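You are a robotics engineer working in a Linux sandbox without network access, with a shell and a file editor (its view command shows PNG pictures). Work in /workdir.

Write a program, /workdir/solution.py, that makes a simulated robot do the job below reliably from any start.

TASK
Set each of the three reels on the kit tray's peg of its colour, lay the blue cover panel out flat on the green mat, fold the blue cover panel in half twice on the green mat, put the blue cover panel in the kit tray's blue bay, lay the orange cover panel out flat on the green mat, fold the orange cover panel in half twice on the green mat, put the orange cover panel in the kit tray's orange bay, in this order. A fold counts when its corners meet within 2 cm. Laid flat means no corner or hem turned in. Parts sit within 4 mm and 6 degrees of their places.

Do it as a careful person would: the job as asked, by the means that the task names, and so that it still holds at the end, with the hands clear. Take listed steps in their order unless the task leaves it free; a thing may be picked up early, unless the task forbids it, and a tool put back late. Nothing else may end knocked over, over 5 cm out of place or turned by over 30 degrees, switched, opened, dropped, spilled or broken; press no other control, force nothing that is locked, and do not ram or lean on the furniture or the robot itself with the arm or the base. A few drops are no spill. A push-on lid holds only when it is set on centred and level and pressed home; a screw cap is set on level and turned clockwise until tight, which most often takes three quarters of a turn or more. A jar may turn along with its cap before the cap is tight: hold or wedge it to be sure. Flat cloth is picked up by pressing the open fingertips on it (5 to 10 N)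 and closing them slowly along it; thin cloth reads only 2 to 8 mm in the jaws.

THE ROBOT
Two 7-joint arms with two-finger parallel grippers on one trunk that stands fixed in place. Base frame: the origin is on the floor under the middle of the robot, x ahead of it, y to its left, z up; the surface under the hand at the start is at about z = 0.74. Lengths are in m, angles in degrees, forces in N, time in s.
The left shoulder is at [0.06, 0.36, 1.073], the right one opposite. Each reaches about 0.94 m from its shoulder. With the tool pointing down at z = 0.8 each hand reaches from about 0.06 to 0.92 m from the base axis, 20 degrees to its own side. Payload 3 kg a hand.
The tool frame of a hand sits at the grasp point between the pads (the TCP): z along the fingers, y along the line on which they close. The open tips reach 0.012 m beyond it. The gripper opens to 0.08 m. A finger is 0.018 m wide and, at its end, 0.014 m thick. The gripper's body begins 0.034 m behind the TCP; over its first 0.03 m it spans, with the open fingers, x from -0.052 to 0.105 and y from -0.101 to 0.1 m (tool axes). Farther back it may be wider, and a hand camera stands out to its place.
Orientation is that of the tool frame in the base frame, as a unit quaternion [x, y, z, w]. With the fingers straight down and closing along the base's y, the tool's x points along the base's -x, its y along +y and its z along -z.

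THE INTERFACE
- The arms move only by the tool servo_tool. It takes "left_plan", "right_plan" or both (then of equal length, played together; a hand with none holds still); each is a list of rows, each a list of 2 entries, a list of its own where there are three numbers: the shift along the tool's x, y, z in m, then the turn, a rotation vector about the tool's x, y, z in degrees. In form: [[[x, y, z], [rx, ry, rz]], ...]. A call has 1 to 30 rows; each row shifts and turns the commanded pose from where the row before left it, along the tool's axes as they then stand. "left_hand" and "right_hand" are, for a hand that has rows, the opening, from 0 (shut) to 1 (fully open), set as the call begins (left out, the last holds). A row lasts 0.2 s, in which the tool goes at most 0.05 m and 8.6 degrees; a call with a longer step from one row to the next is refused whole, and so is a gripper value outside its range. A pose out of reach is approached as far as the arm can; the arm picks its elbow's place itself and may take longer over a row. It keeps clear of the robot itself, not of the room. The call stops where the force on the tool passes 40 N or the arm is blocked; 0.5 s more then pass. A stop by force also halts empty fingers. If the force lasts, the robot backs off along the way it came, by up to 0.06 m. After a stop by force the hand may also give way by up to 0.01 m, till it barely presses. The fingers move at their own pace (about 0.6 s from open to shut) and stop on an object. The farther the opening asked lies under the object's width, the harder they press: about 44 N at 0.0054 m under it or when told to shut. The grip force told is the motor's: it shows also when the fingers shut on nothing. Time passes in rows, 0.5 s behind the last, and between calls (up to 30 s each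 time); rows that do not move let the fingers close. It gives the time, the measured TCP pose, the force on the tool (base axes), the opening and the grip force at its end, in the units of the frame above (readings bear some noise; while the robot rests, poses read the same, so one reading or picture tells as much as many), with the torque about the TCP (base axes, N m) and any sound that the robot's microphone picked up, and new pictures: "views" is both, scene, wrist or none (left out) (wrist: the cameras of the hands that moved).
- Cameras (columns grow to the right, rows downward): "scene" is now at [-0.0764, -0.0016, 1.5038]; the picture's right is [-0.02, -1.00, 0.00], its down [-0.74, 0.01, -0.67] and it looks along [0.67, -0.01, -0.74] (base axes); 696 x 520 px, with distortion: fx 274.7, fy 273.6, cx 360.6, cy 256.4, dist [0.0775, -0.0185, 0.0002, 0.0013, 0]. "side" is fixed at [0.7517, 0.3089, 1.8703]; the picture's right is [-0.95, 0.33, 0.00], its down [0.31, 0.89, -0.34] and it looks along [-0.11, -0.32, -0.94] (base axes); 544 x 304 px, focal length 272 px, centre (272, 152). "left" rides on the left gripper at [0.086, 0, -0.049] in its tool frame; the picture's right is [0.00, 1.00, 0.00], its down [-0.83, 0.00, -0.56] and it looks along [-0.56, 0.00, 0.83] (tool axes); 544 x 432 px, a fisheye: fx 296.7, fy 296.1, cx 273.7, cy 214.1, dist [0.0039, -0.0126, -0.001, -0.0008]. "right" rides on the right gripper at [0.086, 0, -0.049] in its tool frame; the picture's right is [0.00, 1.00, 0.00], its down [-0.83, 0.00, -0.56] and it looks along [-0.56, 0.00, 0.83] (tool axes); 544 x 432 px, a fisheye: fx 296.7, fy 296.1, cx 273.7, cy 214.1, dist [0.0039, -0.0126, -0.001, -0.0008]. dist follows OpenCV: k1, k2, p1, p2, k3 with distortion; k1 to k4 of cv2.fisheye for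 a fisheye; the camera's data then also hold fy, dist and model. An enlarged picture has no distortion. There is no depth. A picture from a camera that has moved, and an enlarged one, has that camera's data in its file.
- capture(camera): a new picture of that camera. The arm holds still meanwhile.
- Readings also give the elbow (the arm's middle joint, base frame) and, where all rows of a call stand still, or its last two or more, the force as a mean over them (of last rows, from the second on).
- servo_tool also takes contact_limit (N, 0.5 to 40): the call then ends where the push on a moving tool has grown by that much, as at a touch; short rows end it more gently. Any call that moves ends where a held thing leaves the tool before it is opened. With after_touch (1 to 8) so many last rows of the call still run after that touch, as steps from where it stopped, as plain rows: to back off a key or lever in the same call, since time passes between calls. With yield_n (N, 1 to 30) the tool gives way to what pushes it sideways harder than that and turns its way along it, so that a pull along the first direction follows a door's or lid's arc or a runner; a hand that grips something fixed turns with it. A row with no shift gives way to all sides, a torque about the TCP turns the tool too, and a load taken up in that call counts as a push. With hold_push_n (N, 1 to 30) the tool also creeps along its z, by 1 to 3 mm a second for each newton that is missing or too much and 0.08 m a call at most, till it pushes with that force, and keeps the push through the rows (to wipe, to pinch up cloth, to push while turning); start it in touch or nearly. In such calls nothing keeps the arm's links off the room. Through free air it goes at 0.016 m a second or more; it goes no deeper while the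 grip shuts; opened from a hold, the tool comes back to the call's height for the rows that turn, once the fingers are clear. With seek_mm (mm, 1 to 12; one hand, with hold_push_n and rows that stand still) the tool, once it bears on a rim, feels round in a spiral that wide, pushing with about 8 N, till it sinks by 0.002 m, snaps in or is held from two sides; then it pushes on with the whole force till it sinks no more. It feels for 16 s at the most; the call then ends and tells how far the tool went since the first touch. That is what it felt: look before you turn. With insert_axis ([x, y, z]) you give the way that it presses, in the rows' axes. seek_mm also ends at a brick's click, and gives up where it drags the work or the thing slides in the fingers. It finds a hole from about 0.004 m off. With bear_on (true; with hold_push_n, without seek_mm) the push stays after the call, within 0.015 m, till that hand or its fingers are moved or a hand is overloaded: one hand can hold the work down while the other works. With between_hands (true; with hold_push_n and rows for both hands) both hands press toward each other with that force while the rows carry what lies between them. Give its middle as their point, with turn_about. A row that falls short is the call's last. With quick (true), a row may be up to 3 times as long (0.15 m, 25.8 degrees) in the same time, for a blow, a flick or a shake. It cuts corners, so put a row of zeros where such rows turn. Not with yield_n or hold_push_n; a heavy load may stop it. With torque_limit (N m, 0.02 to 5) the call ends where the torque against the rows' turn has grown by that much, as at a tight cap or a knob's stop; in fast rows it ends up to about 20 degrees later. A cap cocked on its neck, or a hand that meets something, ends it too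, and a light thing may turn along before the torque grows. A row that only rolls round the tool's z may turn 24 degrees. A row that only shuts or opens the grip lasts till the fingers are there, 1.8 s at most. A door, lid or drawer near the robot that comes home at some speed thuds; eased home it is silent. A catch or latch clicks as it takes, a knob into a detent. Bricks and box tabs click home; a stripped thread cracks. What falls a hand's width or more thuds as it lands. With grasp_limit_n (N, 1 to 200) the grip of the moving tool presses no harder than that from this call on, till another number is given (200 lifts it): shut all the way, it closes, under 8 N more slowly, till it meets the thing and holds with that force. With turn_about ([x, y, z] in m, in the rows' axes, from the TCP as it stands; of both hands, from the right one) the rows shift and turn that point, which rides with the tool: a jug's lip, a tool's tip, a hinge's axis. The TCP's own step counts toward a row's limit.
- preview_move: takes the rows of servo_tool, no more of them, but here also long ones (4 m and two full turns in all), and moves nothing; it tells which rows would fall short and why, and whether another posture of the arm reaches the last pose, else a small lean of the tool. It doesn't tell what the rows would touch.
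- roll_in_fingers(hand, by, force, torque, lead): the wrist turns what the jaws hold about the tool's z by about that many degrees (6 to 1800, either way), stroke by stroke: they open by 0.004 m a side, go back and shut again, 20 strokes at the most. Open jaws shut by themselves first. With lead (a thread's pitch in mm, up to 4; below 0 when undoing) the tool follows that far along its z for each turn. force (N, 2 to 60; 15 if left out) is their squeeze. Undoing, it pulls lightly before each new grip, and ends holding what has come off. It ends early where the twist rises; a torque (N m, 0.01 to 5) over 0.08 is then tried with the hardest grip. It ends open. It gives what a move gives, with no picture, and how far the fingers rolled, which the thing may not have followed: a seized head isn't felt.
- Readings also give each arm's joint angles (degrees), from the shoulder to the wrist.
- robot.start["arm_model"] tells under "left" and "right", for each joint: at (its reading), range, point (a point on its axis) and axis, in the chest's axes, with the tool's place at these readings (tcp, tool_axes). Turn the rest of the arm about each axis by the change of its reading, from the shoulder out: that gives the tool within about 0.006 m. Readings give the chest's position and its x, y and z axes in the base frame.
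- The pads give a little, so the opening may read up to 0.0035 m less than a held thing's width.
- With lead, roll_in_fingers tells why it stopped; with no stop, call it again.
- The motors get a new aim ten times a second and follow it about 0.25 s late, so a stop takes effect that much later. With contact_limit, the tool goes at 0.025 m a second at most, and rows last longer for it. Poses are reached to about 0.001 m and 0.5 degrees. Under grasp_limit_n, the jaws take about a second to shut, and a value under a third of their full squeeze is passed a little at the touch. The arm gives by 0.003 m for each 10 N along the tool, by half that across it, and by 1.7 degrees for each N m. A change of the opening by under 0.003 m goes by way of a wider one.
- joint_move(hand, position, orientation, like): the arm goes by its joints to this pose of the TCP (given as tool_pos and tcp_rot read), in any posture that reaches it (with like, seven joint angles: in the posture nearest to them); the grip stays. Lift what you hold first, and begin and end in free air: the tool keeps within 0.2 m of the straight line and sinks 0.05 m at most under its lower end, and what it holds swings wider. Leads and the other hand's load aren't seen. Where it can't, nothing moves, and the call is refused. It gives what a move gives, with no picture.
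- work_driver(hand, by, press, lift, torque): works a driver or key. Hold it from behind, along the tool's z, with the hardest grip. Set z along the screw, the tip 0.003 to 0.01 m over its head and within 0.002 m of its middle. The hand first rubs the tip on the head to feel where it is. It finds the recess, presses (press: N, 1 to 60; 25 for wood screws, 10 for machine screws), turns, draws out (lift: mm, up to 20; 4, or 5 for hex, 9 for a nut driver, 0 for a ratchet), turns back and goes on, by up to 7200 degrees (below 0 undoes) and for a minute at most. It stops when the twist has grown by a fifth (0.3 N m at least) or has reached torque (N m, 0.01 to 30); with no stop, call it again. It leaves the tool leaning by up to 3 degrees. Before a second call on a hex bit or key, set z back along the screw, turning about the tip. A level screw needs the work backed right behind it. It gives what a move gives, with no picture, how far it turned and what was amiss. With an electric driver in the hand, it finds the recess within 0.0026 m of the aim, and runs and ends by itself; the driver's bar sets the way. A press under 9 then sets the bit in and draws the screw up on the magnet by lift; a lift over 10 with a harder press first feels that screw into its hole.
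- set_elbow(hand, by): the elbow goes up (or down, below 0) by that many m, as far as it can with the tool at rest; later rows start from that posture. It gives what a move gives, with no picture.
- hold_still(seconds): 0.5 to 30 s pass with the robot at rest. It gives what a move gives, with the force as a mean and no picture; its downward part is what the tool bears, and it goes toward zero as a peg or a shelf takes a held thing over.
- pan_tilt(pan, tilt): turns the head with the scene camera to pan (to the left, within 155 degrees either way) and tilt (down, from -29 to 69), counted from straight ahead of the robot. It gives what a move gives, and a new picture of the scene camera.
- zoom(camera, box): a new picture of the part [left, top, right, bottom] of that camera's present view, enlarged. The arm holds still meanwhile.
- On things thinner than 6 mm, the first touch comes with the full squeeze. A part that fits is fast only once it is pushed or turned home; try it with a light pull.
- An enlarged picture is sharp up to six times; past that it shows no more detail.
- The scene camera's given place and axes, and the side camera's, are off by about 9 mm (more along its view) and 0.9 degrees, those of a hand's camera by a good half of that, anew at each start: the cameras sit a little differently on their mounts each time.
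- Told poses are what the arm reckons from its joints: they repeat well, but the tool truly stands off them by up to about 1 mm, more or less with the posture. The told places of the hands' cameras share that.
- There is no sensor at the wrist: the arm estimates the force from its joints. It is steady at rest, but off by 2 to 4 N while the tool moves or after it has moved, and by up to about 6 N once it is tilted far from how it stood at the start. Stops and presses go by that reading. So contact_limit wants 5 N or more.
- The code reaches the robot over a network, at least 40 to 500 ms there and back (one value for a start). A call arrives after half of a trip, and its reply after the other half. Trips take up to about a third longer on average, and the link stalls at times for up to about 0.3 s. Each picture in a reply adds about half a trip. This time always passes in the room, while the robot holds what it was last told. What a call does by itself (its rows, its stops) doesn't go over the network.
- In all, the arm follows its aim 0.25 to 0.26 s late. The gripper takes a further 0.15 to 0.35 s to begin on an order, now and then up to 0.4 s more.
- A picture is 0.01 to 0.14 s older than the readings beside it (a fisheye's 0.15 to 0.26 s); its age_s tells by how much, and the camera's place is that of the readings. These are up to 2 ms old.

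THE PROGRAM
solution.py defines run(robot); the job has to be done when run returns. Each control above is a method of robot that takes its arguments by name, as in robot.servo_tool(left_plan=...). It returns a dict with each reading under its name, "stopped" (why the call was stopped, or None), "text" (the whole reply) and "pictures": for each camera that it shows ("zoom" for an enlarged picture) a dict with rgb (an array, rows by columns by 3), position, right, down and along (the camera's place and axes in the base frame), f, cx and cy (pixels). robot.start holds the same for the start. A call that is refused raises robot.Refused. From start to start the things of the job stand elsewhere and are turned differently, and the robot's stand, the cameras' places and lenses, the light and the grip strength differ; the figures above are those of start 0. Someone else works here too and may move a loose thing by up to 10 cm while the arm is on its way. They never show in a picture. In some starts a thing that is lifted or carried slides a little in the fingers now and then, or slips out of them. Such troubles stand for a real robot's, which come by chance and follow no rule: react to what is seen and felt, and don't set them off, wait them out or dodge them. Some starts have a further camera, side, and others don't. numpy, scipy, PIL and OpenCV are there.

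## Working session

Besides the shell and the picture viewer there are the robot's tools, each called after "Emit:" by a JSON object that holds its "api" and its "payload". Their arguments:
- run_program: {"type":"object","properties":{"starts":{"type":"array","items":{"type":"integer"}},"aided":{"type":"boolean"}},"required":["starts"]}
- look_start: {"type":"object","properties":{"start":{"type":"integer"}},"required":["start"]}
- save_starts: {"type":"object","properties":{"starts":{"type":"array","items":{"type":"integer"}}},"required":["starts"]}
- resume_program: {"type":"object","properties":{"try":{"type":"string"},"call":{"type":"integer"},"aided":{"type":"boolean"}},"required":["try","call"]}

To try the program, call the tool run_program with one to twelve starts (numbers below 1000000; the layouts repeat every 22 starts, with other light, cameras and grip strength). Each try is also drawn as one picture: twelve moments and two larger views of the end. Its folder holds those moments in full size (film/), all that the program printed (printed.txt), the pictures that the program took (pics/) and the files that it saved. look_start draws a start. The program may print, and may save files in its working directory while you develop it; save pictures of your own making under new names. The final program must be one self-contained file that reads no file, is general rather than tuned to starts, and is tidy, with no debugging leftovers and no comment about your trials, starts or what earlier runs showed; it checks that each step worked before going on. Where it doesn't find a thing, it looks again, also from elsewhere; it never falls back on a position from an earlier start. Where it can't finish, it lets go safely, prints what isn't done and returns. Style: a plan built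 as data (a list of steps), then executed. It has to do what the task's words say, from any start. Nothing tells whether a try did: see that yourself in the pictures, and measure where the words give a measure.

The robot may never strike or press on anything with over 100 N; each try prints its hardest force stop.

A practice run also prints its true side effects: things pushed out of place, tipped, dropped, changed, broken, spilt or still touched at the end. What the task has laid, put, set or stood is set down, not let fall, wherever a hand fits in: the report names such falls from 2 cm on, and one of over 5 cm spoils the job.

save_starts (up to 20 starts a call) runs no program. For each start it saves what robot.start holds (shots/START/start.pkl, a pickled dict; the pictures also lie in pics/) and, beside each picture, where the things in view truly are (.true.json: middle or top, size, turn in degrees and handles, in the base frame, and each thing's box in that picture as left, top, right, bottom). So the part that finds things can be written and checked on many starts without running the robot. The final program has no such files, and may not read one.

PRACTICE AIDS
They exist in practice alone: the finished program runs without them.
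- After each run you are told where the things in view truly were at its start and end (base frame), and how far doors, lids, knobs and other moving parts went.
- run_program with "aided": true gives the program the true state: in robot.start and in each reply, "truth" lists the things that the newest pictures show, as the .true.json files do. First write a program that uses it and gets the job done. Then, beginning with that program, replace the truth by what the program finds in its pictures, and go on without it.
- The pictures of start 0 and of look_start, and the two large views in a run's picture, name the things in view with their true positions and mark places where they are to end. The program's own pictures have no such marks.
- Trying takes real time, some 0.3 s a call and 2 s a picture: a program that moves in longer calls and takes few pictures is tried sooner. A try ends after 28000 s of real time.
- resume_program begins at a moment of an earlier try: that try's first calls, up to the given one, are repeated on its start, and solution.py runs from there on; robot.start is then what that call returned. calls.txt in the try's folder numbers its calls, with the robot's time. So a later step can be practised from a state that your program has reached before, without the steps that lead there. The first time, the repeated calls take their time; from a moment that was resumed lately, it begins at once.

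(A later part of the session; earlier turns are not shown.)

```bash
cd /workdir; ls; ls dev src; wc -l src/*; diff -rq src dev/src_v11
```

```text
__pycache__
dev
pics
runs
shots
solution.py
src
start0
dev:
build.sh
cal.pkl
cam.py
crop.py
d1.py
d2.py
data.py
e1.py
e10.py
e11.py
e12.py
e13.py
e14.py
e15.py
e16.py
e2.py
e3.py
e4.py
e5.py
e6.py
e7.py
e8.py
e9.py
ed.py
flat.py
hook.py
ik.py
kin.py
last.sh
lib0.py
lib1.py
m_a.png
m_b.png
mkres.py
mock.py
mode.py
mont.py
num.py
p2.py
p3.py
pv.py
quick.py
rb.sh
res.py
s.png
s1.py
s2.py
s3.py
s4.py
servo.py
sheet.py
sol.py
sol_077.py
src_v1
src_v10
src_v11
src_v2
src_v3
src_v4
src_v5
src_v6
src_v7
src_v8
src_v9
summ.py
t1.py
t10.py
t11.py
t12.py
t13.py
t14.py
t15.py
t16.py
t17.py
t18.py
t19.py
t2.py
t3.py
t4.py
t9.py
ta.sh
tab.py
tt.sh
v.py
var.py
x1.py
x2.py
x3.py
x4.py
x5.py
x6.py
x7.py
y1.py
y2.py
y3.py
y4.py
y5.py
y6.py
y7.py
y8.py
y9.py
z1.py
z2.py
z3.py
z4.py

src:
a_base.py
b_eyes.py
c_find.py
d_bench.py
e_reels.py
f_tray.py
g_cloth.py
z_plan.py
  271 src/a_base.py
  165 src/b_eyes.py
  163 src/c_find.py
   89 src/d_bench.py
  163 src/e_reels.py
  131 src/f_tray.py
  317 src/g_cloth.py
   38 src/z_plan.py
 1337 total
Files src/a_base.py and dev/src_v11/a_base.py differ
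Files src/g_cloth.py and dev/src_v11/g_cloth.py differ
```

```bash
cd /workdir; cat dev/src_v11/g_cloth.py
```

```text
def see_panel(bench, colour, whole_table=True, hint=0.0):
    """The panel's outline by the head camera: anywhere left of the tray, or more exactly on the mat."""
    low, high = (bench.mat - (0.25, 0.24), bench.table[1]) if whole_table else (bench.mat - 0.22, bench.mat + 0.22)
    sheet = find_sheet(bench.eyes.head(low, high), colour, low, high, hint)
    if sheet is None:
        raise Trouble(f'the {colour} panel is not to be seen')
    return sheet.by_three_corners() if whole_table else sheet


def see_from_above(bench, colour, xy, hint):
    """The outline of a folded panel, free of the error that its thickness causes in a slanting view."""
    yaw = wrap(hint + 90, easy_yaw('right', xy), 180)
    xy = SHOULDER['right'] + unit(xy - SHOULDER['right']) * min(reach('right', xy), 0.7)
    sheet = find_sheet(bench.eyes.above('right', xy, 0.28, yaw), colour, xy - 0.24, xy + 0.24, hint, MAT_Z + 0.003)
    if sheet is None:
        raise Trouble(f'the {colour} panel is not to be seen')
    return sheet


def see_folded(bench, colour, folds, hint, xy=None):
    """The outline of a panel that should be folded so many times. Looks anew if it was laid down at xy, or after trouble."""
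    if xy is None and bench.cloth is None:
        bench.arms.park()
        xy = see_panel(bench, colour, whole_table=False).middle
    if xy is not None:
        bench.cloth = see_from_above(bench, colour, xy, hint)
    if not 0.42 / folds < bench.cloth.area / PANEL.prod() < 0.52 / folds + 0.05:
        raise Trouble(f'the {colour} panel is not folded well')
    return bench.cloth


def sink(arms, depths, rows):
    return arms.play({hand: np.linspace(arms.at(hand), raised(arms.at(hand), -depth), rows + 1) for hand, depth in depths.items()}, rest=2)


def press(arms, touches, jaws, force):
    """Sets the open fingertips down in the poses where they just touch, and loads them with that force."""
    arms.move({hand: [raised(q, 0.05), raised(q, 0.02)] for hand, q in touches.items()}, jaws=jaws)
    for _ in range(6):
        arms.move({hand: [raised(q, 0.007), raised(q, 0.002)] for hand, q in touches.items()})
        stopped = sink(arms, {hand: arms.at(hand)[2] - q[2] + force * GIVE for hand, q in touches.items()}, 5)
        for _ in range(2):
            if not stopped and any(abs(arms.push(hand) - force) > 2.8 for hand in touches):
                stopped = sink(arms, {hand: np.clip((force - arms.push(hand)) * GIVE, -0.001, 0.002) for hand in touches}, 2)
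        if not stopped:
            return
    raise Trouble('the fingertips do not come to rest on the cloth')


def slide(bench, sheet, goal, turn, beyond=0.0):
    """Presses two fingertips on a flat panel, as far ahead as can be, and draws it along. Tells whether there was a way."""
    arms, shift, things = bench.arms, goal - sheet.middle, bench.obstacles()
    ahead = heading(shift)
    follow = lambda xy: np.array([sheet.middle + s * shift + turned(xy - sheet.middle, s * turn) for s in np.linspace(0, 1, 9)])
    options = []
    for x, y, yaw in itertools.product(np.arange(-0.15, 0.151, 0.01), np.arange(-0.15, 0.151, 0.01), (0, 90)):
        spot = sheet.middle + turned((x, y), sheet.yaw)
        off = turned(spot - sheet.middle, -ahead) - (min(0.17, 0.06 + 2 * length(shift)), 0)
        options.append((length(off * (1, 2)) + 0.03 * abs(towards(sheet.yaw + yaw + 90) @ towards(ahead)), spot, sheet.yaw + yaw))
    best = (np.inf, None, None)
    for cost, spot, yaw in sorted(options, key=lambda option: option[0]):
        if cost > best[0]:
            break
        tips = [spot + side * 0.047 * towards(yaw + 90) for side in (1, -1)]
        tracks = np.concatenate([follow(tip) for tip in tips])
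        level = bench.on_mat(tracks)
        if (level.min() < 0.011 and level.max() > -0.011 or tracks[:, 0].min() < max(beyond, bench.table[0, 0] + 0.02)
                or min(map(sheet.inside, tips)) < 0.015):
            continue
        for hand, half, pitch in itertools.product(HANDS, (0, 180), (0, 20)):
            z = bench.floor(tips[0]) + tip_height(pitch) + LAYER
            way = [pose(xy, z, yaw + half + turn * i / 8, pitch) for i, xy in enumerate(follow(spot))]
            reaches = [reach(hand, wrist(q)) for q in way[::4]]
            outward = level.min() > 0 and reaches[-1] > reaches[0]
            extra = max(0, 0.56 - min(reaches)) * (3 if outward else 0.3) + twist(hand, way[4]) / 1e4 + pitch / 500
            if (cost + extra < best[0] and max(reaches) < REACH and max(twist(hand, q) for q in way) < 140
                    and min(clearance(q, things) for q in way) > 0.008):
                best = cost + extra, hand, way
    _, hand, way = best
    if hand is None:
        return False
    arms.alone(hand, raised(way[0], 0.105), jaws=0.08, elbows_out=True)
    press(arms, {hand: way[0]}, 0.08, 6)
    arms.glide({hand: [pose(way[-1], arms.at(hand)[2], *way[-1][3:])]}, step=0.012, turn=3, hold_push_n=7)
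    arms.park([hand])
    return True


def bring(bench, sheet, goal, turn=None, beyond=0.0):
    """Slides the panel to that place, or as much of the way as the hands can. Unless a turn is given, it ends square to the mat."""
    if turn is None:
        across, along = np.linalg.norm(np.diff(sheet.corners[:3], axis=0), axis=1)
        turn = wrap(-sheet.yaw + 90 * (across > along + 0.03), 0, 180)
    if not any(slide(bench, sheet, sheet.middle + share * (goal - sheet.middle), share * turn, beyond) for share in (1, 0.7, 0.4)):
        raise Trouble('there is no way to slide the panel')


def pinch(bench, touches, jaws=0.055, force=8):
    """Gathers a pleat of one layer between the fingertips."""
    arms = bench.arms
    press(arms, touches, jaws, force)
    bench.picked.update(touches)
    arms.wait(touches, 1, jaws=0, grasp_limit_n=1.5 * force)
    arms.wait(touches, 2, jaws=0, grasp_limit_n=200)
    if not all(0.0008 < arms.width(hand) < 0.007 for hand in touches):
        raise Trouble('the fingers did not get hold of the cloth')


def draw_onto_mat(bench, sheet):
    """Turns up the middle of the edge that lies along the mat, and draws the panel over the mat's rim by it."""
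    arms = bench.arms
    edge = sheet.edge(sheet.middle, -90)
    hand = 'right' if reach('right', edge) < REACH else 'left'
    hold = Hold(edge, sheet.yaw + 90, sheet.yaw, 0, TABLE_Z)
    peel(bench, {hand: hold}, PEEL_SINGLE, 0.044)
    end = Hold(bench.mat + PANEL_AT - (0, PANEL[1] / 2), 90, 0, 0)
    arms.go(hand, hold.pose(0.024, 0.016), hold.pose(-0.07, 0.016), step=0.01)
    arms.go(hand, end.pose(0.07, 0.015), end.pose(0.02, 0.006, 10), step=0.02)
    arms.wait([hand], 1, jaws=0.008)
    bench.picked.clear()
    arms.go(hand, end.pose(0.012, 0.010, 5), end.pose(-0.003, 0.02), step=0.008, jaws=0.035)
    arms.park()


def set_aside(bench, colour):
    """Slides a panel off the other one and away. If its near corner lies on the mat, it stays there, to lead it back over the rim."""
    for _ in range(3):
        sheet = see_panel(bench, colour)
        if (sheet.rim - bench.mat)[:, 0].min() > 0.127:
            return
        turn = np.clip(sheet.yaw, -12, -6) - sheet.yaw
        corner = bench.mat + (0.141, 0.155 if bench.on_mat(sheet.corners[0]) > 0.004 else 0.23)
        bring(bench, sheet, corner + turned(sheet.middle - sheet.corners[0], turn), turn, bench.mat[0] + 0.10)


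def untuck(bench, sheet):
    """Slides the panel sideways, away from the corner that is turned in, so that it rolls out."""
    yaw = wrap(cv2.minAreaRect(np.float32(sheet.rim))[2], 0, 90)
    outline = turned(sheet.rim, -yaw)
    box = np.where(SQUARE > 0, outline.max(0), outline.min(0))
    side = SQUARE[np.argmax([np.linalg.norm(outline - corner, axis=1).min() for corner in box]), 1]
    bring(bench, sheet, sheet.middle - (0, (0.11 if side < 0 else 0.02) * side), 0)


def lay_flat(bench, colour):
    """Draws the panel from its place on the table onto the mat, till it lies there open and square.
    Its leading edge would tuck under at the mat's rim, so it is lifted over unless it lies on the mat already."""
    mat = bench.mat
    bench.arms.park()
    if colour == 'blue':
        set_aside(bench, 'orange')
    for _ in range(10):
        sheet = see_panel(bench, colour)
        x, y = sheet.middle - mat
        if bench.on_mat(sheet.rim).min() > -0.016:
            sheet = see_panel(bench, colour, whole_table=False)
            if sheet.is_flat():
                return
            untuck(bench, sheet)
        elif bench.on_mat(sheet.rim).max() < 0.004 or (sheet.corners[1] - mat)[1] > MAT_HALF[1] + 0.0025:
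            if -0.035 < x < 0.002 and bench.on_mat(sheet.rim).max() < -0.016:
                draw_onto_mat(bench, sheet)
            else:
                bring(bench, sheet, mat + (PANEL_AT[0] - 0.002, 0.405))
        elif abs(x - PANEL_AT[0]) < 0.04 and y < 0.335:
            bring(bench, sheet, mat + PANEL_AT)
        else:
            bring(bench, sheet, mat + (PANEL_AT[0] - 0.008, min(y, 0.315)))
    raise Trouble(f'the {colour} panel does not come onto the mat')


def fold_once(bench, colour):
    """Lifts the panel by both ends of its middle line and lays it down doubled: the crease to the left,
    and the near hem, with both its layers, a little over the table's edge."""
    arms = bench.arms
    arms.park()
    sheet = see_panel(bench, colour, whole_table=False)
    if sheet.area < 0.93 * PANEL.prod():
        raise Trouble(f'the {colour} panel does not lie open')
    recess = sheet.local(sheet.corners[[0, 3]])[:, 0] - sheet.local(sheet.edge(sheet.middle, sheet.yaw + 180))[0]
    aims = np.array([-0.002, -0.001]) - 0.001 * np.sign(recess.mean())
    near, far = (sheet.edge(sheet.middle + aim * towards(sheet.yaw + 90), sheet.yaw + way) - PINCH_INSET[hand] * towards(sheet.yaw + way)
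                 for hand, way, aim in zip(HANDS, (180, 0), aims))
    middle, half, line = (near + far) / 2, length(far - near) / 2, heading(far - near)

    def hands(xy, z, yaw):
        return {hand: pose(xy - SIDE[hand] * half * towards(yaw), z + tip_height(pitch), yaw + 180, pitch) for hand, pitch in PINCH_PITCH.items()}

    arms.travel(hands(middle, 0.856, line), jaws=TUNE['jaws'], elbows_out=True)
    pinch(bench, hands(middle, MAT_Z + LAYER, line), TUNE['jaws'])
    slant = -float(np.clip(heading((PANEL[1] / 2, recess.max() + 0.002)), 0, 6))
    end = np.array([bench.table[0, 0] - TUNE['over'] + PINCH_INSET['left'] + half, bench.handy + PANEL[1] / 4])
    stages = [hands(middle, 0.7865, line)] + [hands(end + y * towards(slant - 90), z, slant) for y, z in
                                            ((0.07, 0.9015), (0.21, 0.9065), (0.17, 0.8715), (0.04, 0.7665), (0, 0.7515))]
    arms.lift(HANDS, 0.78, step=0.025)
    arms.move({hand: [stage[hand] for stage in stages] for hand in HANDS}, step=0.025)
    bench.let_go(HANDS, jaws=0.06)
    arms.park()
    see_folded(bench, colour, 1, 0, end - (0, PANEL[1] / 4))


def peel(bench, holds, way, jaws):
    """One finger of each hand pushes the edge up and over, with all its layers; then the other finger shuts on it."""
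    arms = bench.arms
    poses = lambda spot, gap: {hand: hold.pose(*spot, gap) for hand, hold in holds.items()}
    touches = poses(way[0], jaws)
    arms.park([hand for hand in HANDS if hand not in holds])
    arms.travel({hand: raised(q, 0.11) for hand, q in touches.items()}, jaws=jaws, elbows_out=True)
    press(arms, touches, jaws, 4)
    sunk = {hand: arms.at(hand)[2] - q[2] for hand, q in touches.items()}
    for spot in way[1:]:
        arms.glide({hand: [raised(q, sunk[hand] * (spot[1] == 0))] for hand, q in poses(spot, jaws).items()}, step=0.004, turn=4)
    shut_on(bench, holds, way[-1], jaws)


def shut_on(bench, holds, spot, jaws):
    """The inner finger of each hand shuts on the outer one, which stays where it is."""
    arms = bench.arms
    poses = lambda gap: {hand: hold.pose(*spot, gap) for hand, hold in holds.items()}
    bench.picked.update(poses(0))
    for gap in jaws * np.array([0.75, 0.5, 0.25, 0]):
        arms.play({hand: [poses(gap + jaws / 4)[hand], q] for hand, q in poses(gap).items()}, rest=1, jaws=gap, grasp_limit_n=200)
    arms.wait(holds, 2, jaws=0)
    if not all(0.0008 < arms.width(hand) < 0.008 for hand in holds):
        raise Trouble('the fingers did not get hold of the cloth')


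def take_hem(bench, holds, overhangs):
    """One finger of each hand goes under the hem that hangs over the table's edge and lifts it into the jaws."""
    arms = bench.arms
    if min(overhangs.values()) < 0.002:
        raise Trouble("the panel does not reach over the table's edge")
    lean, deep = (22, 0.019) if bench.table[0, 0] > 0.28 else (19, 0.017)
    ways = {}
    for hand, hold in holds.items():
        touch = min(-0.004, (deep - 0.003) * math.tan(math.radians(lean)) - overhangs[hand])
        spots = [(0.05, 0.03), (touch - 0.013, 0.014), (touch - 0.013, -deep), (touch, -deep), (min(-0.004, touch + 0.005), -0.010),
                 (-0.003, -0.002), (TUNE['clamp'] / 2 - 0.001, 0.005), (TUNE['clamp'], TUNE['up'])]
        ways[hand] = [hold.pose(*spot, lean, 0.08) for spot in spots]
    ahead = max(0.03, 0.37 - bench.table[0, 0])
    arms.travel({hand: raised(hold.pose(ahead, 0.10, 10, 0.08), 0, (0, 0.05 * SIDE[hand])) for hand, hold in holds.items()},
                jaws=0.08, elbows_out=True)
    arms.move({hand: way[:3] for hand, way in ways.items()}, step=0.025, rest=1)
    arms.move({hand: way[3:] for hand, way in ways.items()}, step=0.005, rest=1)
    shut_on(bench, holds, (TUNE['clamp'], TUNE['up'], lean), 0.08)
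    lead(arms, holds, (0.03, 0.033, 10), (0.055, 0.06, 5), step=0.025)


def lead(arms, holds, *spots, **options):
    """Moves the hands, in step, through spots that are counted from their holds."""
    arms.move({hand: [hold.pose(*spot) for spot in spots] for hand, hold in holds.items()}, rest=1, **options)


def release_hem(bench, holds, jaws):
    """Opens the leaning jaws and backs them off, so that the hem falls outward and lies flat."""
    lead(bench.arms, holds, (0, 0.011, 18), jaws=0.009)
    lead(bench.arms, holds, (-0.004, 0.015, 12), (-0.018, 0.030, 5), step=0.008, jaws=jaws)
    bench.picked.clear()
    lead(bench.arms, holds, (-0.018, 0.06, 0), (0.08, 0.13, 0))


def nearest_tip(sheet):
    """The corner of an outline that points at the robot."""
    return sheet.rim[sheet.rim[:, 0] < sheet.rim[:, 0].min() + 0.003].mean(0) - (0.0015, 0)


def see_tip(bench, colour, aim):
    """Where the corner that was laid at that aim really lies."""
    low, high = aim - (0.05, 0.13), aim + 0.13
    sheet = find_sheet(bench.eyes.head(low, high), colour, low, high, z=TABLE_Z)
    return aim if sheet is None or length(nearest_tip(sheet) - aim) > 0.03 else nearest_tip(sheet)


def fold_again(bench, colour):
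    """Lifts the doubled panel by its near hem, trails it back onto the mat aslant, and folds the held hem onto the free one.
    All four corners then lie together, a little over the table's edge."""
    arms, sheet, rim = bench.arms, see_folded(bench, colour, 1, 0), bench.table[0, 0]
    near, far = sheet.corners[:2]
    holds = side_by_side(np.array([rim, near[1] + 0.021 + SPAN / 2]), 0, TABLE_Z)
    grips = {hand: turned(hold.edge - near, -heading(far - near)) for hand, hold in holds.items()}
    aim = bench.stack_at
    aslant = lambda tip, share: {hand: Hold(tip + turned((share * (grip[0] + TUNE['end']), grip[1]), SKEW), SKEW, SKEW - 90 * SIDE[hand],
                                            SPLAY, TABLE_Z) for hand, grip in grips.items()}
    take_hem(bench, holds, {hand: rim - sheet.edge(hold.edge + (0.05, 0), 180)[0] for hand, hold in holds.items()})
    bench.picked.update({hand: hold.pose(0.16, 0.015) for hand, hold in holds.items()})
    lead(arms, holds, (0.08, 0.10, 5), step=0.025)
    arms.raise_elbow('right', 0.03)
    aside = aim[1] - near[1]
    lead(arms, holds, (0.13, 0.19, 0, 0, 0.4 * aside), (0.15, 0.29, -10, 0, 0.9 * aside), step=0.025)
    lead(arms, aslant(aim, 0), (-0.015, 0.28, -15), step=0.02, turn=5)
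    lead(arms, aslant(aim, 0), (-0.005, 0.24, -15), (0.05, 0.205, -15), (0.115, 0.163, -12), (0.17, 0.121, -10), (0.21, 0.082, -8), step=0.02)
    lands = aslant(see_tip(bench, colour, aim) + turned((0, TUNE['side']), SKEW), 1)
    lead(arms, lands, (0.13, 0.118, 0), (0.078, 0.084, 5), (0.025, 0.036, 12), step=0.015)
    lead(arms, lands, (0.008, 0.017, 16), (0, 0.011, 18), step=0.012)
    release_hem(bench, lands, 0.035)
    see_folded(bench, colour, 2, SKEW, aim + (0.11, 0))


def take_corners(bench, colour, tip):
    """Takes the four corners in the right hand. If a layer stays on the table, lays the others back on it."""
    arms, rim = bench.arms, bench.table[0, 0]
    pick = Hold(np.array([rim, tip[1]]), 0, 90, 0, TABLE_Z)
    arms.park(['left'])
    take_hem(bench, {'right': pick}, {'right': rim - tip[0]})
    if Chart(bench.eyes.camera('right'), pick.edge + (0.004, -0.025), pick.edge + 0.025, TABLE_Z, 0.002).mask(colour).mean() > 0.4:
        back = {'right': Hold(pick.edge + (TUNE['flap'], 0), 0, 90, 0, TABLE_Z)}
        lead(arms, back, (0.008, 0.017, 16), (0, 0.011, 18), step=0.012)
        release_hem(bench, back, 0.022)
        raise Trouble('the fingers missed a layer')
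    bench.picked['right'] = pick.pose(0.06, 0.015)
    return pick


def stow(bench, colour):
    """Takes the folded panel by its four corners and trails it into its bay along the diagonal."""
    arms, packet = bench.arms, see_folded(bench, colour, 2, SKEW)
    tip = nearest_tip(packet)
    flap = bench.table[0, 0] - tip[0] + TUNE['flap']
    drop, free = bay_hold(bench, bench.tray, colour, flap, -packet.yaw), length(PANEL / 2) - flap
    pick = take_corners(bench, colour, tip)
    arms.go('right', pick.pose(0.08, 0.10, 5), step=0.025)
    arms.raise_elbow('right', 0.2)
    arms.go('right', pick.pose(0.14, 0.23), pick.pose(0.14, 0.30), drop.pose(free - 0.005, 0.30), step=0.025, turn=6, rest=3)
    lead(arms, {'right': drop}, *[(along * free, up * free + 0.011, lean) for along, up, lean in TRAIL], step=0.015)
    release_hem(bench, {'right': drop}, 0.022)
    bench.stowed.add(colour)


def check_bay(bench, colour):
    """Makes sure that the panel lies folded in its bay."""
    middle = bench.tray.place((0, BAY_AT[colour]))
    packet = see_folded(bench, colour, 2, bench.tray.yaw + 90, middle)
    if length(packet.middle - middle) > 0.04:
        raise Trouble(f'the {colour} panel is not in its bay')
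```

```bash
cd /workdir; cat dev/src_v11/a_base.py; diff src/a_base.py dev/src_v11/a_base.py
```

```text
"""Kit job: three reels onto their pegs, two cover panels folded twice and put into their bays."""
import itertools
import math

import cv2
import numpy as np
from scipy.optimize import least_squares
from scipy.spatial.transform import Rotation

# Sizes of the furniture, the parts and the robot (m).
TABLE_Z, MAT_Z = 0.740, 0.742
MAT_HALF = np.array([0.160, 0.195])
MAT_LINES = np.linspace(-0.148, 0.148, 7), np.linspace(-0.183, 0.183, 8)
TABLE_FROM_MAT = np.array([[-0.19, -0.60], [0.51, 0.58]])
PANEL = np.array([0.28, 0.34])
PANEL_AT = np.array([-0.012, -0.006])  # where on the mat a panel is laid out
LAYER = 0.0009
SPAN, SPLAY = 0.131, -13  # how close the hands can work side by side, and the pitch that this takes
TRAY_HALF = np.array([0.118, 0.206])
BAY_Z, STRIP_Z, PEG_Z = 0.744, 0.766, 0.810
BAY_AT = {'blue': -0.1155, 'orange': 0.1155}
BAY_MARK_HALF = np.array([0.088, 0.0665])
PEG_AT = {'blue': -0.0785, 'black': 0.0, 'orange': 0.0785}
REELS = {'orange': (0.018, 0.050), 'blue': (0.018, 0.050), 'black': (0.025, 0.034)}  # radius, height
HANDS = ('left', 'right')
SIDE = {'left': 1, 'right': -1}
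SHOULDER = {hand: np.array([0.06, 0.36 * SIDE[hand]]) for hand in HANDS}
REACH = 0.77  # from the shoulder, with the tool upright near the table
TIP = 0.0124  # height of the TCP when the fingertips touch a surface
GIVE = 0.0003  # how far the arm gives along the tool for each newton
CAMERA = np.array([0.086, 0, -0.049])
HAND_BODY = (-0.052, -0.101, -0.3), (0.105, 0.101, -0.034)
DOWN = Rotation.from_quat([0, 1, 0, 0])
REST = [[0, 0, 0], [0, 0, 0]]
SQUARE = np.array([[-1, -1], [1, -1], [1, 1], [-1, 1]])  # near right, far right, far left, near left

# The outer fingertip's way at an edge that it turns up: inward and upward from the edge (m), and the hand's lean.
PEEL_SINGLE = [(-0.007, 0, 2), (0.002, 0, 2), (0.004, 0.004, 2), (0.008, 0.011, 2), (0.015, 0.018, 2), (0.019, 0.005, 2)]
PINCH_PITCH, PINCH_INSET = {'left': 16, 'right': -8}, {'left': 0.0155, 'right': 0.0175}
SKEW = -45  # how the twice folded panel is turned on the mat
# The way of a hand that trails a hanging panel down: back and up in parts of its length, and the hand's lean.
TRAIL = [(0.98, 1.0, 0), (0.95, 0.86, 5), (0.62, 0.68, 10), (0.33, 0.44, 15), (0.13, 0.2, 18), (0.03, 0.05, 18), (0, 0, 18)]
TUNE = dict(jaws=0.039, over=0.012, end=0.010, clamp=0.010, up=0.013, side=0.006, flap=0.015, stack=0.012)


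class Trouble(Exception):
    """A step did not go as it should."""


def length(v):
    return float(np.linalg.norm(v))


def unit(v):
    return np.asarray(v, float) / length(v)


def heading(v):
    return math.degrees(math.atan2(v[1], v[0]))


def towards(degrees):
    return np.array([math.cos(math.radians(degrees)), math.sin(math.radians(degrees))])


def turned(points, degrees):
    return np.asarray(points, float) @ np.array([towards(degrees), towards(degrees + 90)])


def wrap(degrees, middle=0.0, period=360.0):
    return (degrees - middle + period / 2) % period - period / 2 + middle


def ring(radius, count=12):
    return radius * np.array([towards(360 * i / count) for i in range(count)])


def at_height(xy, z):
    xy = np.asarray(xy, float)
    return np.concatenate([xy, np.broadcast_to(z, xy.shape[:-1])[..., None]], -1)


def pose(xy, z, yaw=0.0, pitch=0.0, roll=0.0):
    """Tool pointing down. At yaw 0 the camera is on the robot's side and the jaws close along y;
    a positive pitch swings the fingers to the camera's side."""
    return np.array([xy[0], xy[1], z, yaw, pitch, roll], float)


def raised(q, dz, shift=(0, 0)):
    return q + [*shift, dz, 0, 0, 0]


def attitude(q):
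    return Rotation.from_euler('z', q[3], degrees=True) * DOWN * Rotation.from_euler('XY', q[:3:-1], degrees=True)


def tip_height(pitch):
    """Height of the TCP when the tips of the pitched fingers touch a surface."""
    return TIP * math.cos(math.radians(pitch)) + 0.009 * abs(math.sin(math.radians(pitch)))


def reach(hand, xy):
    return length(np.asarray(xy)[:2] - SHOULDER[hand])


def wrist(q):
    return (q[:3] - attitude(q).apply((0, 0, 0.19)))[:2]


def easy_yaw(hand, xy):
    """The yaw in the middle of the wrist's range, which spans 164 degrees to either side."""
    return heading(np.asarray(xy)[:2] - SHOULDER[hand]) - 45 * SIDE[hand]


def twist(hand, q):
    return abs(wrap(q[3] - easy_yaw(hand, q)))


def clearance(q, points, jaws=0.08):
    """How far the open hand stays from these points on its way down to a pose."""
    local = attitude(q).inv().apply(points - q[:3])
    fingers = (-0.010, -jaws / 2 - 0.02, -0.3), (0.010, jaws / 2 + 0.02, 0.012)
    return min(np.maximum(low - local, local - high).max(1).min() for low, high in (fingers, HAND_BODY))


def linkage(model, joints):
    """Place and axes of the tool, and place of the elbow, at these joint angles, relative to the chest."""
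    turns = Rotation.from_rotvec(np.radians(joints - model['at'])[:, None] * model['axis']).as_matrix()
    axes, shift, points = np.eye(3), np.zeros(3), []
    for turn, point in zip(turns, model['point']):
        points.append(axes @ point + shift)
        axes = axes @ turn
        shift = points[-1] - axes @ point
    return axes @ model['tcp'] + shift, axes @ np.transpose(model['tool_axes']), points[3]


class Arms:
    """Moves the two hands through poses given in the base frame."""

    def __init__(self, robot):
        self.robot = robot
        self.state = dict(robot.start)
        self.middle = 0.0

    def call(self, control, **arguments):
        try:
            reply = getattr(self.robot, control)(**arguments)
        except self.robot.Refused as refusal:
            raise Trouble(f'{control} was refused: {refusal}') from refusal
        self.state.update(reply)
        return reply

    def at(self, hand):
        place, turn = self.state[hand + '_tool_pos'], Rotation.from_quat(self.state[hand + '_tcp_rot'])
        yaw = wrap(heading(turn.as_matrix()[:2, 1]) - 90, easy_yaw(hand, place))
        roll, pitch, _ = (attitude(pose(place, 0, yaw)).inv() * turn).as_euler('XYZ', degrees=True)
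        return pose(place, place[2], yaw, pitch, roll)

    def width(self, hand):
        return self.state[hand + '_gripper_width']

    def push(self, hand):
        return self.state[hand + '_ft_force'][2]

    def play(self, ways, rest=0, jaws=None, **options):
        """One row from each pose of a hand's way to the next. Tells why it stopped, if it did."""
        rows = {}
        for hand, way in ways.items():
            rows[hand] = []
            for a, b in zip(way[:-1], way[1:]):
                back = attitude(a).inv()
                rows[hand].append([back.apply(b[:3] - a[:3]).tolist(),
                                   (back * attitude(b)).as_rotvec(degrees=True).tolist()])
            rows[hand] += [REST] * rest
            if jaws is not None:
                options[hand + '_hand'] = float(np.clip(jaws / 0.08, 0, 1))
        for first in range(0, max(map(len, rows.values())), 30):
            reply = self.call('servo_tool', **{hand + '_plan': r[first:first + 30] for hand, r in rows.items()}, **options)
            if reply['stopped']:
                return reply['stopped']
        return None

    def glide(self, goals, step=0.045, turn=8.0, **options):
        """Goes through each hand's list of poses in straight lines, the hands in step."""
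        ways = {hand: [self.at(hand)] for hand in goals}
        for leg in zip(*goals.values()):
            leg = [pose(q, q[2], wrap(q[3], easy_yaw(hand, q)), *q[4:]) for hand, q in zip(goals, leg)]
            shifts = [goal - way[-1] for goal, way in zip(leg, ways.values())]
            count = max(max(length(d[:3]) / step, length(d[3:]) / turn) for d in shifts)
            for goal, way in zip(leg, ways.values()):
                way.extend(np.linspace(way[-1], goal, max(1, math.ceil(count - 1e-6)) + 1)[1:])
        return self.play(ways, **options)

    def move(self, goals, **options):
        """A glide that has to arrive."""
        stopped = self.glide(goals, **options)
        if stopped:
            raise Trouble('a move was ' + stopped)
        for hand, way in goals.items():
            if length(self.at(hand)[:3] - way[-1][:3]) > 0.012:
                raise Trouble(f'the {hand} hand fell short of {np.round(way[-1], 3)}')

    def go(self, hand, *way, **options):
        self.move({hand: way}, **options)

    def feel(self, hand, goal):
        """Down to a pose, slowly. Tells whether something firm stopped the hand before it."""
        for _ in range(4):
            before = self.at(hand)[2]
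            if not self.glide({hand: [goal]}, contact_limit=6) or self.at(hand)[2] < goal[2] + 0.002:
                return False
            if self.push(hand) > 5 or before - self.at(hand)[2] < 0.002:
                break
        return True

    def wait(self, hands, rows=1, **options):
        return self.play({hand: [] for hand in hands}, rest=rows, **options)

    def lift(self, hands, z, **options):
        """Straight up to that height, unless the hand is higher already."""
        for _ in range(3):
            goals = {hand: [raised(self.at(hand), z - self.at(hand)[2])] for hand in hands if self.at(hand)[2] < z - 0.005}
            if not goals or not self.glide(goals, **options):
                break

    def posture(self, hand, q, swing):
        """Joint angles for a pose, with the elbow swung outward by that much, but never close to the room's wall."""
        model, chest, wanted = self.robot.start['arm_model'][hand], self.state['chest position'], attitude(q).as_matrix()
        low, high = np.transpose(model['range'])
        low[1] = 0 if swing > 0.08 else low[1]
        bearing = heading(wrist(q) - SHOULDER[hand])

        def misfit(joints):
            place, axes, elbow = linkage(model, joints)
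            outward = SIDE[hand] * turned(elbow[:2] - SHOULDER[hand], -bearing)[1]
            return np.concatenate([300 * (place + chest - q[:3]), 40 * (axes - wanted).ravel(),
                                   0.2 * np.maximum(0, np.maximum(low + 8 - joints, joints - high + 8)),
                                   [0.002 * joints[2], 15 * (outward - swing), 100 * max(0, self.middle - 0.485 - elbow[1])]])

        out = -SIDE[hand] * bearing
        roll = out + SIDE[hand] * wrap(q[3], easy_yaw(hand, q))
        guess = [out - 50, 40, 60, 135, -80, 40, roll + 30] if swing > 0.08 else [out, 10, 0, 115, 0, 55, roll]
        return least_squares(misfit, np.clip(guess, low + 1, high - 1), bounds=(low, high), max_nfev=40).x

    def travel(self, goals, jaws=None, elbows_out=False):
        """Empty hands, above everything on the table, by their joints. Near the shoulder an upright elbow leaves
        the wrist almost straight, where it chatters on contact and cannot tilt freely: then the elbows go out."""
        self.lift(goals, 0.86)
        if jaws is not None and any(abs(self.width(hand) - jaws) > 0.003 for hand in goals):
            self.wait(goals, 1, jaws=jaws)
        for hand, q in sorted(goals.items(), key=lambda goal: length(self.at(goal[0])[:3] - goal[1][:3])):
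            like = self.posture(hand, q, elbows_out * np.interp(reach(hand, q), [0.47, 0.53, 0.62], [0.28, 0.21, 0]))
            try:
                stopped = self.call('joint_move', hand=hand, position=q[:3].tolist(), like=like.tolist(),
                                    orientation=attitude(q).as_quat().tolist())['stopped']
            except Trouble:
                stopped = True
            if stopped:
                self.go(hand, q)

    def raise_elbow(self, hand, by):
        """Takes an elbow that was swung out away from the room's wall."""
        self.call('set_elbow', hand=hand, by=by)

    def park(self, hands=HANDS):
        """Clear of the table, of the other arm and of the head camera's view."""
        goals = {'left': pose((0.48, self.middle + 0.55), 1.15, -45), 'right': pose((0.53, self.middle - 0.32), 1.17, 70)}
        self.travel({hand: goals[hand] for hand in hands if length(self.at(hand)[:3] - goals[hand][:3]) > 0.05})

    def alone(self, hand, q, jaws=None, elbows_out=False):
        """One hand travels once the other is out of the way."""
        self.park([other for other in HANDS if other != hand])
        self.travel({hand: q}, jaws, elbows_out)
36a37,38
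> # The outer fingertip's way at an edge that it turns up: inward and upward from the edge (m), and the hand's lean.
> PEEL_SINGLE = [(-0.007, 0, 2), (0.002, 0, 2), (0.004, 0.004, 2), (0.008, 0.011, 2), (0.015, 0.018, 2), (0.019, 0.005, 2)]
41c43
< TUNE = dict(jaws=0.039, over=0.012, end=0.010, clamp=0.010, up=0.013, side=0.006, flap=0.015, stack=0.010, spot=(0.036, 0.018), diag=0, jaws2=0.039)
---
> TUNE = dict(jaws=0.039, over=0.012, end=0.010, clamp=0.010, up=0.013, side=0.006, flap=0.015, stack=0.012)
```

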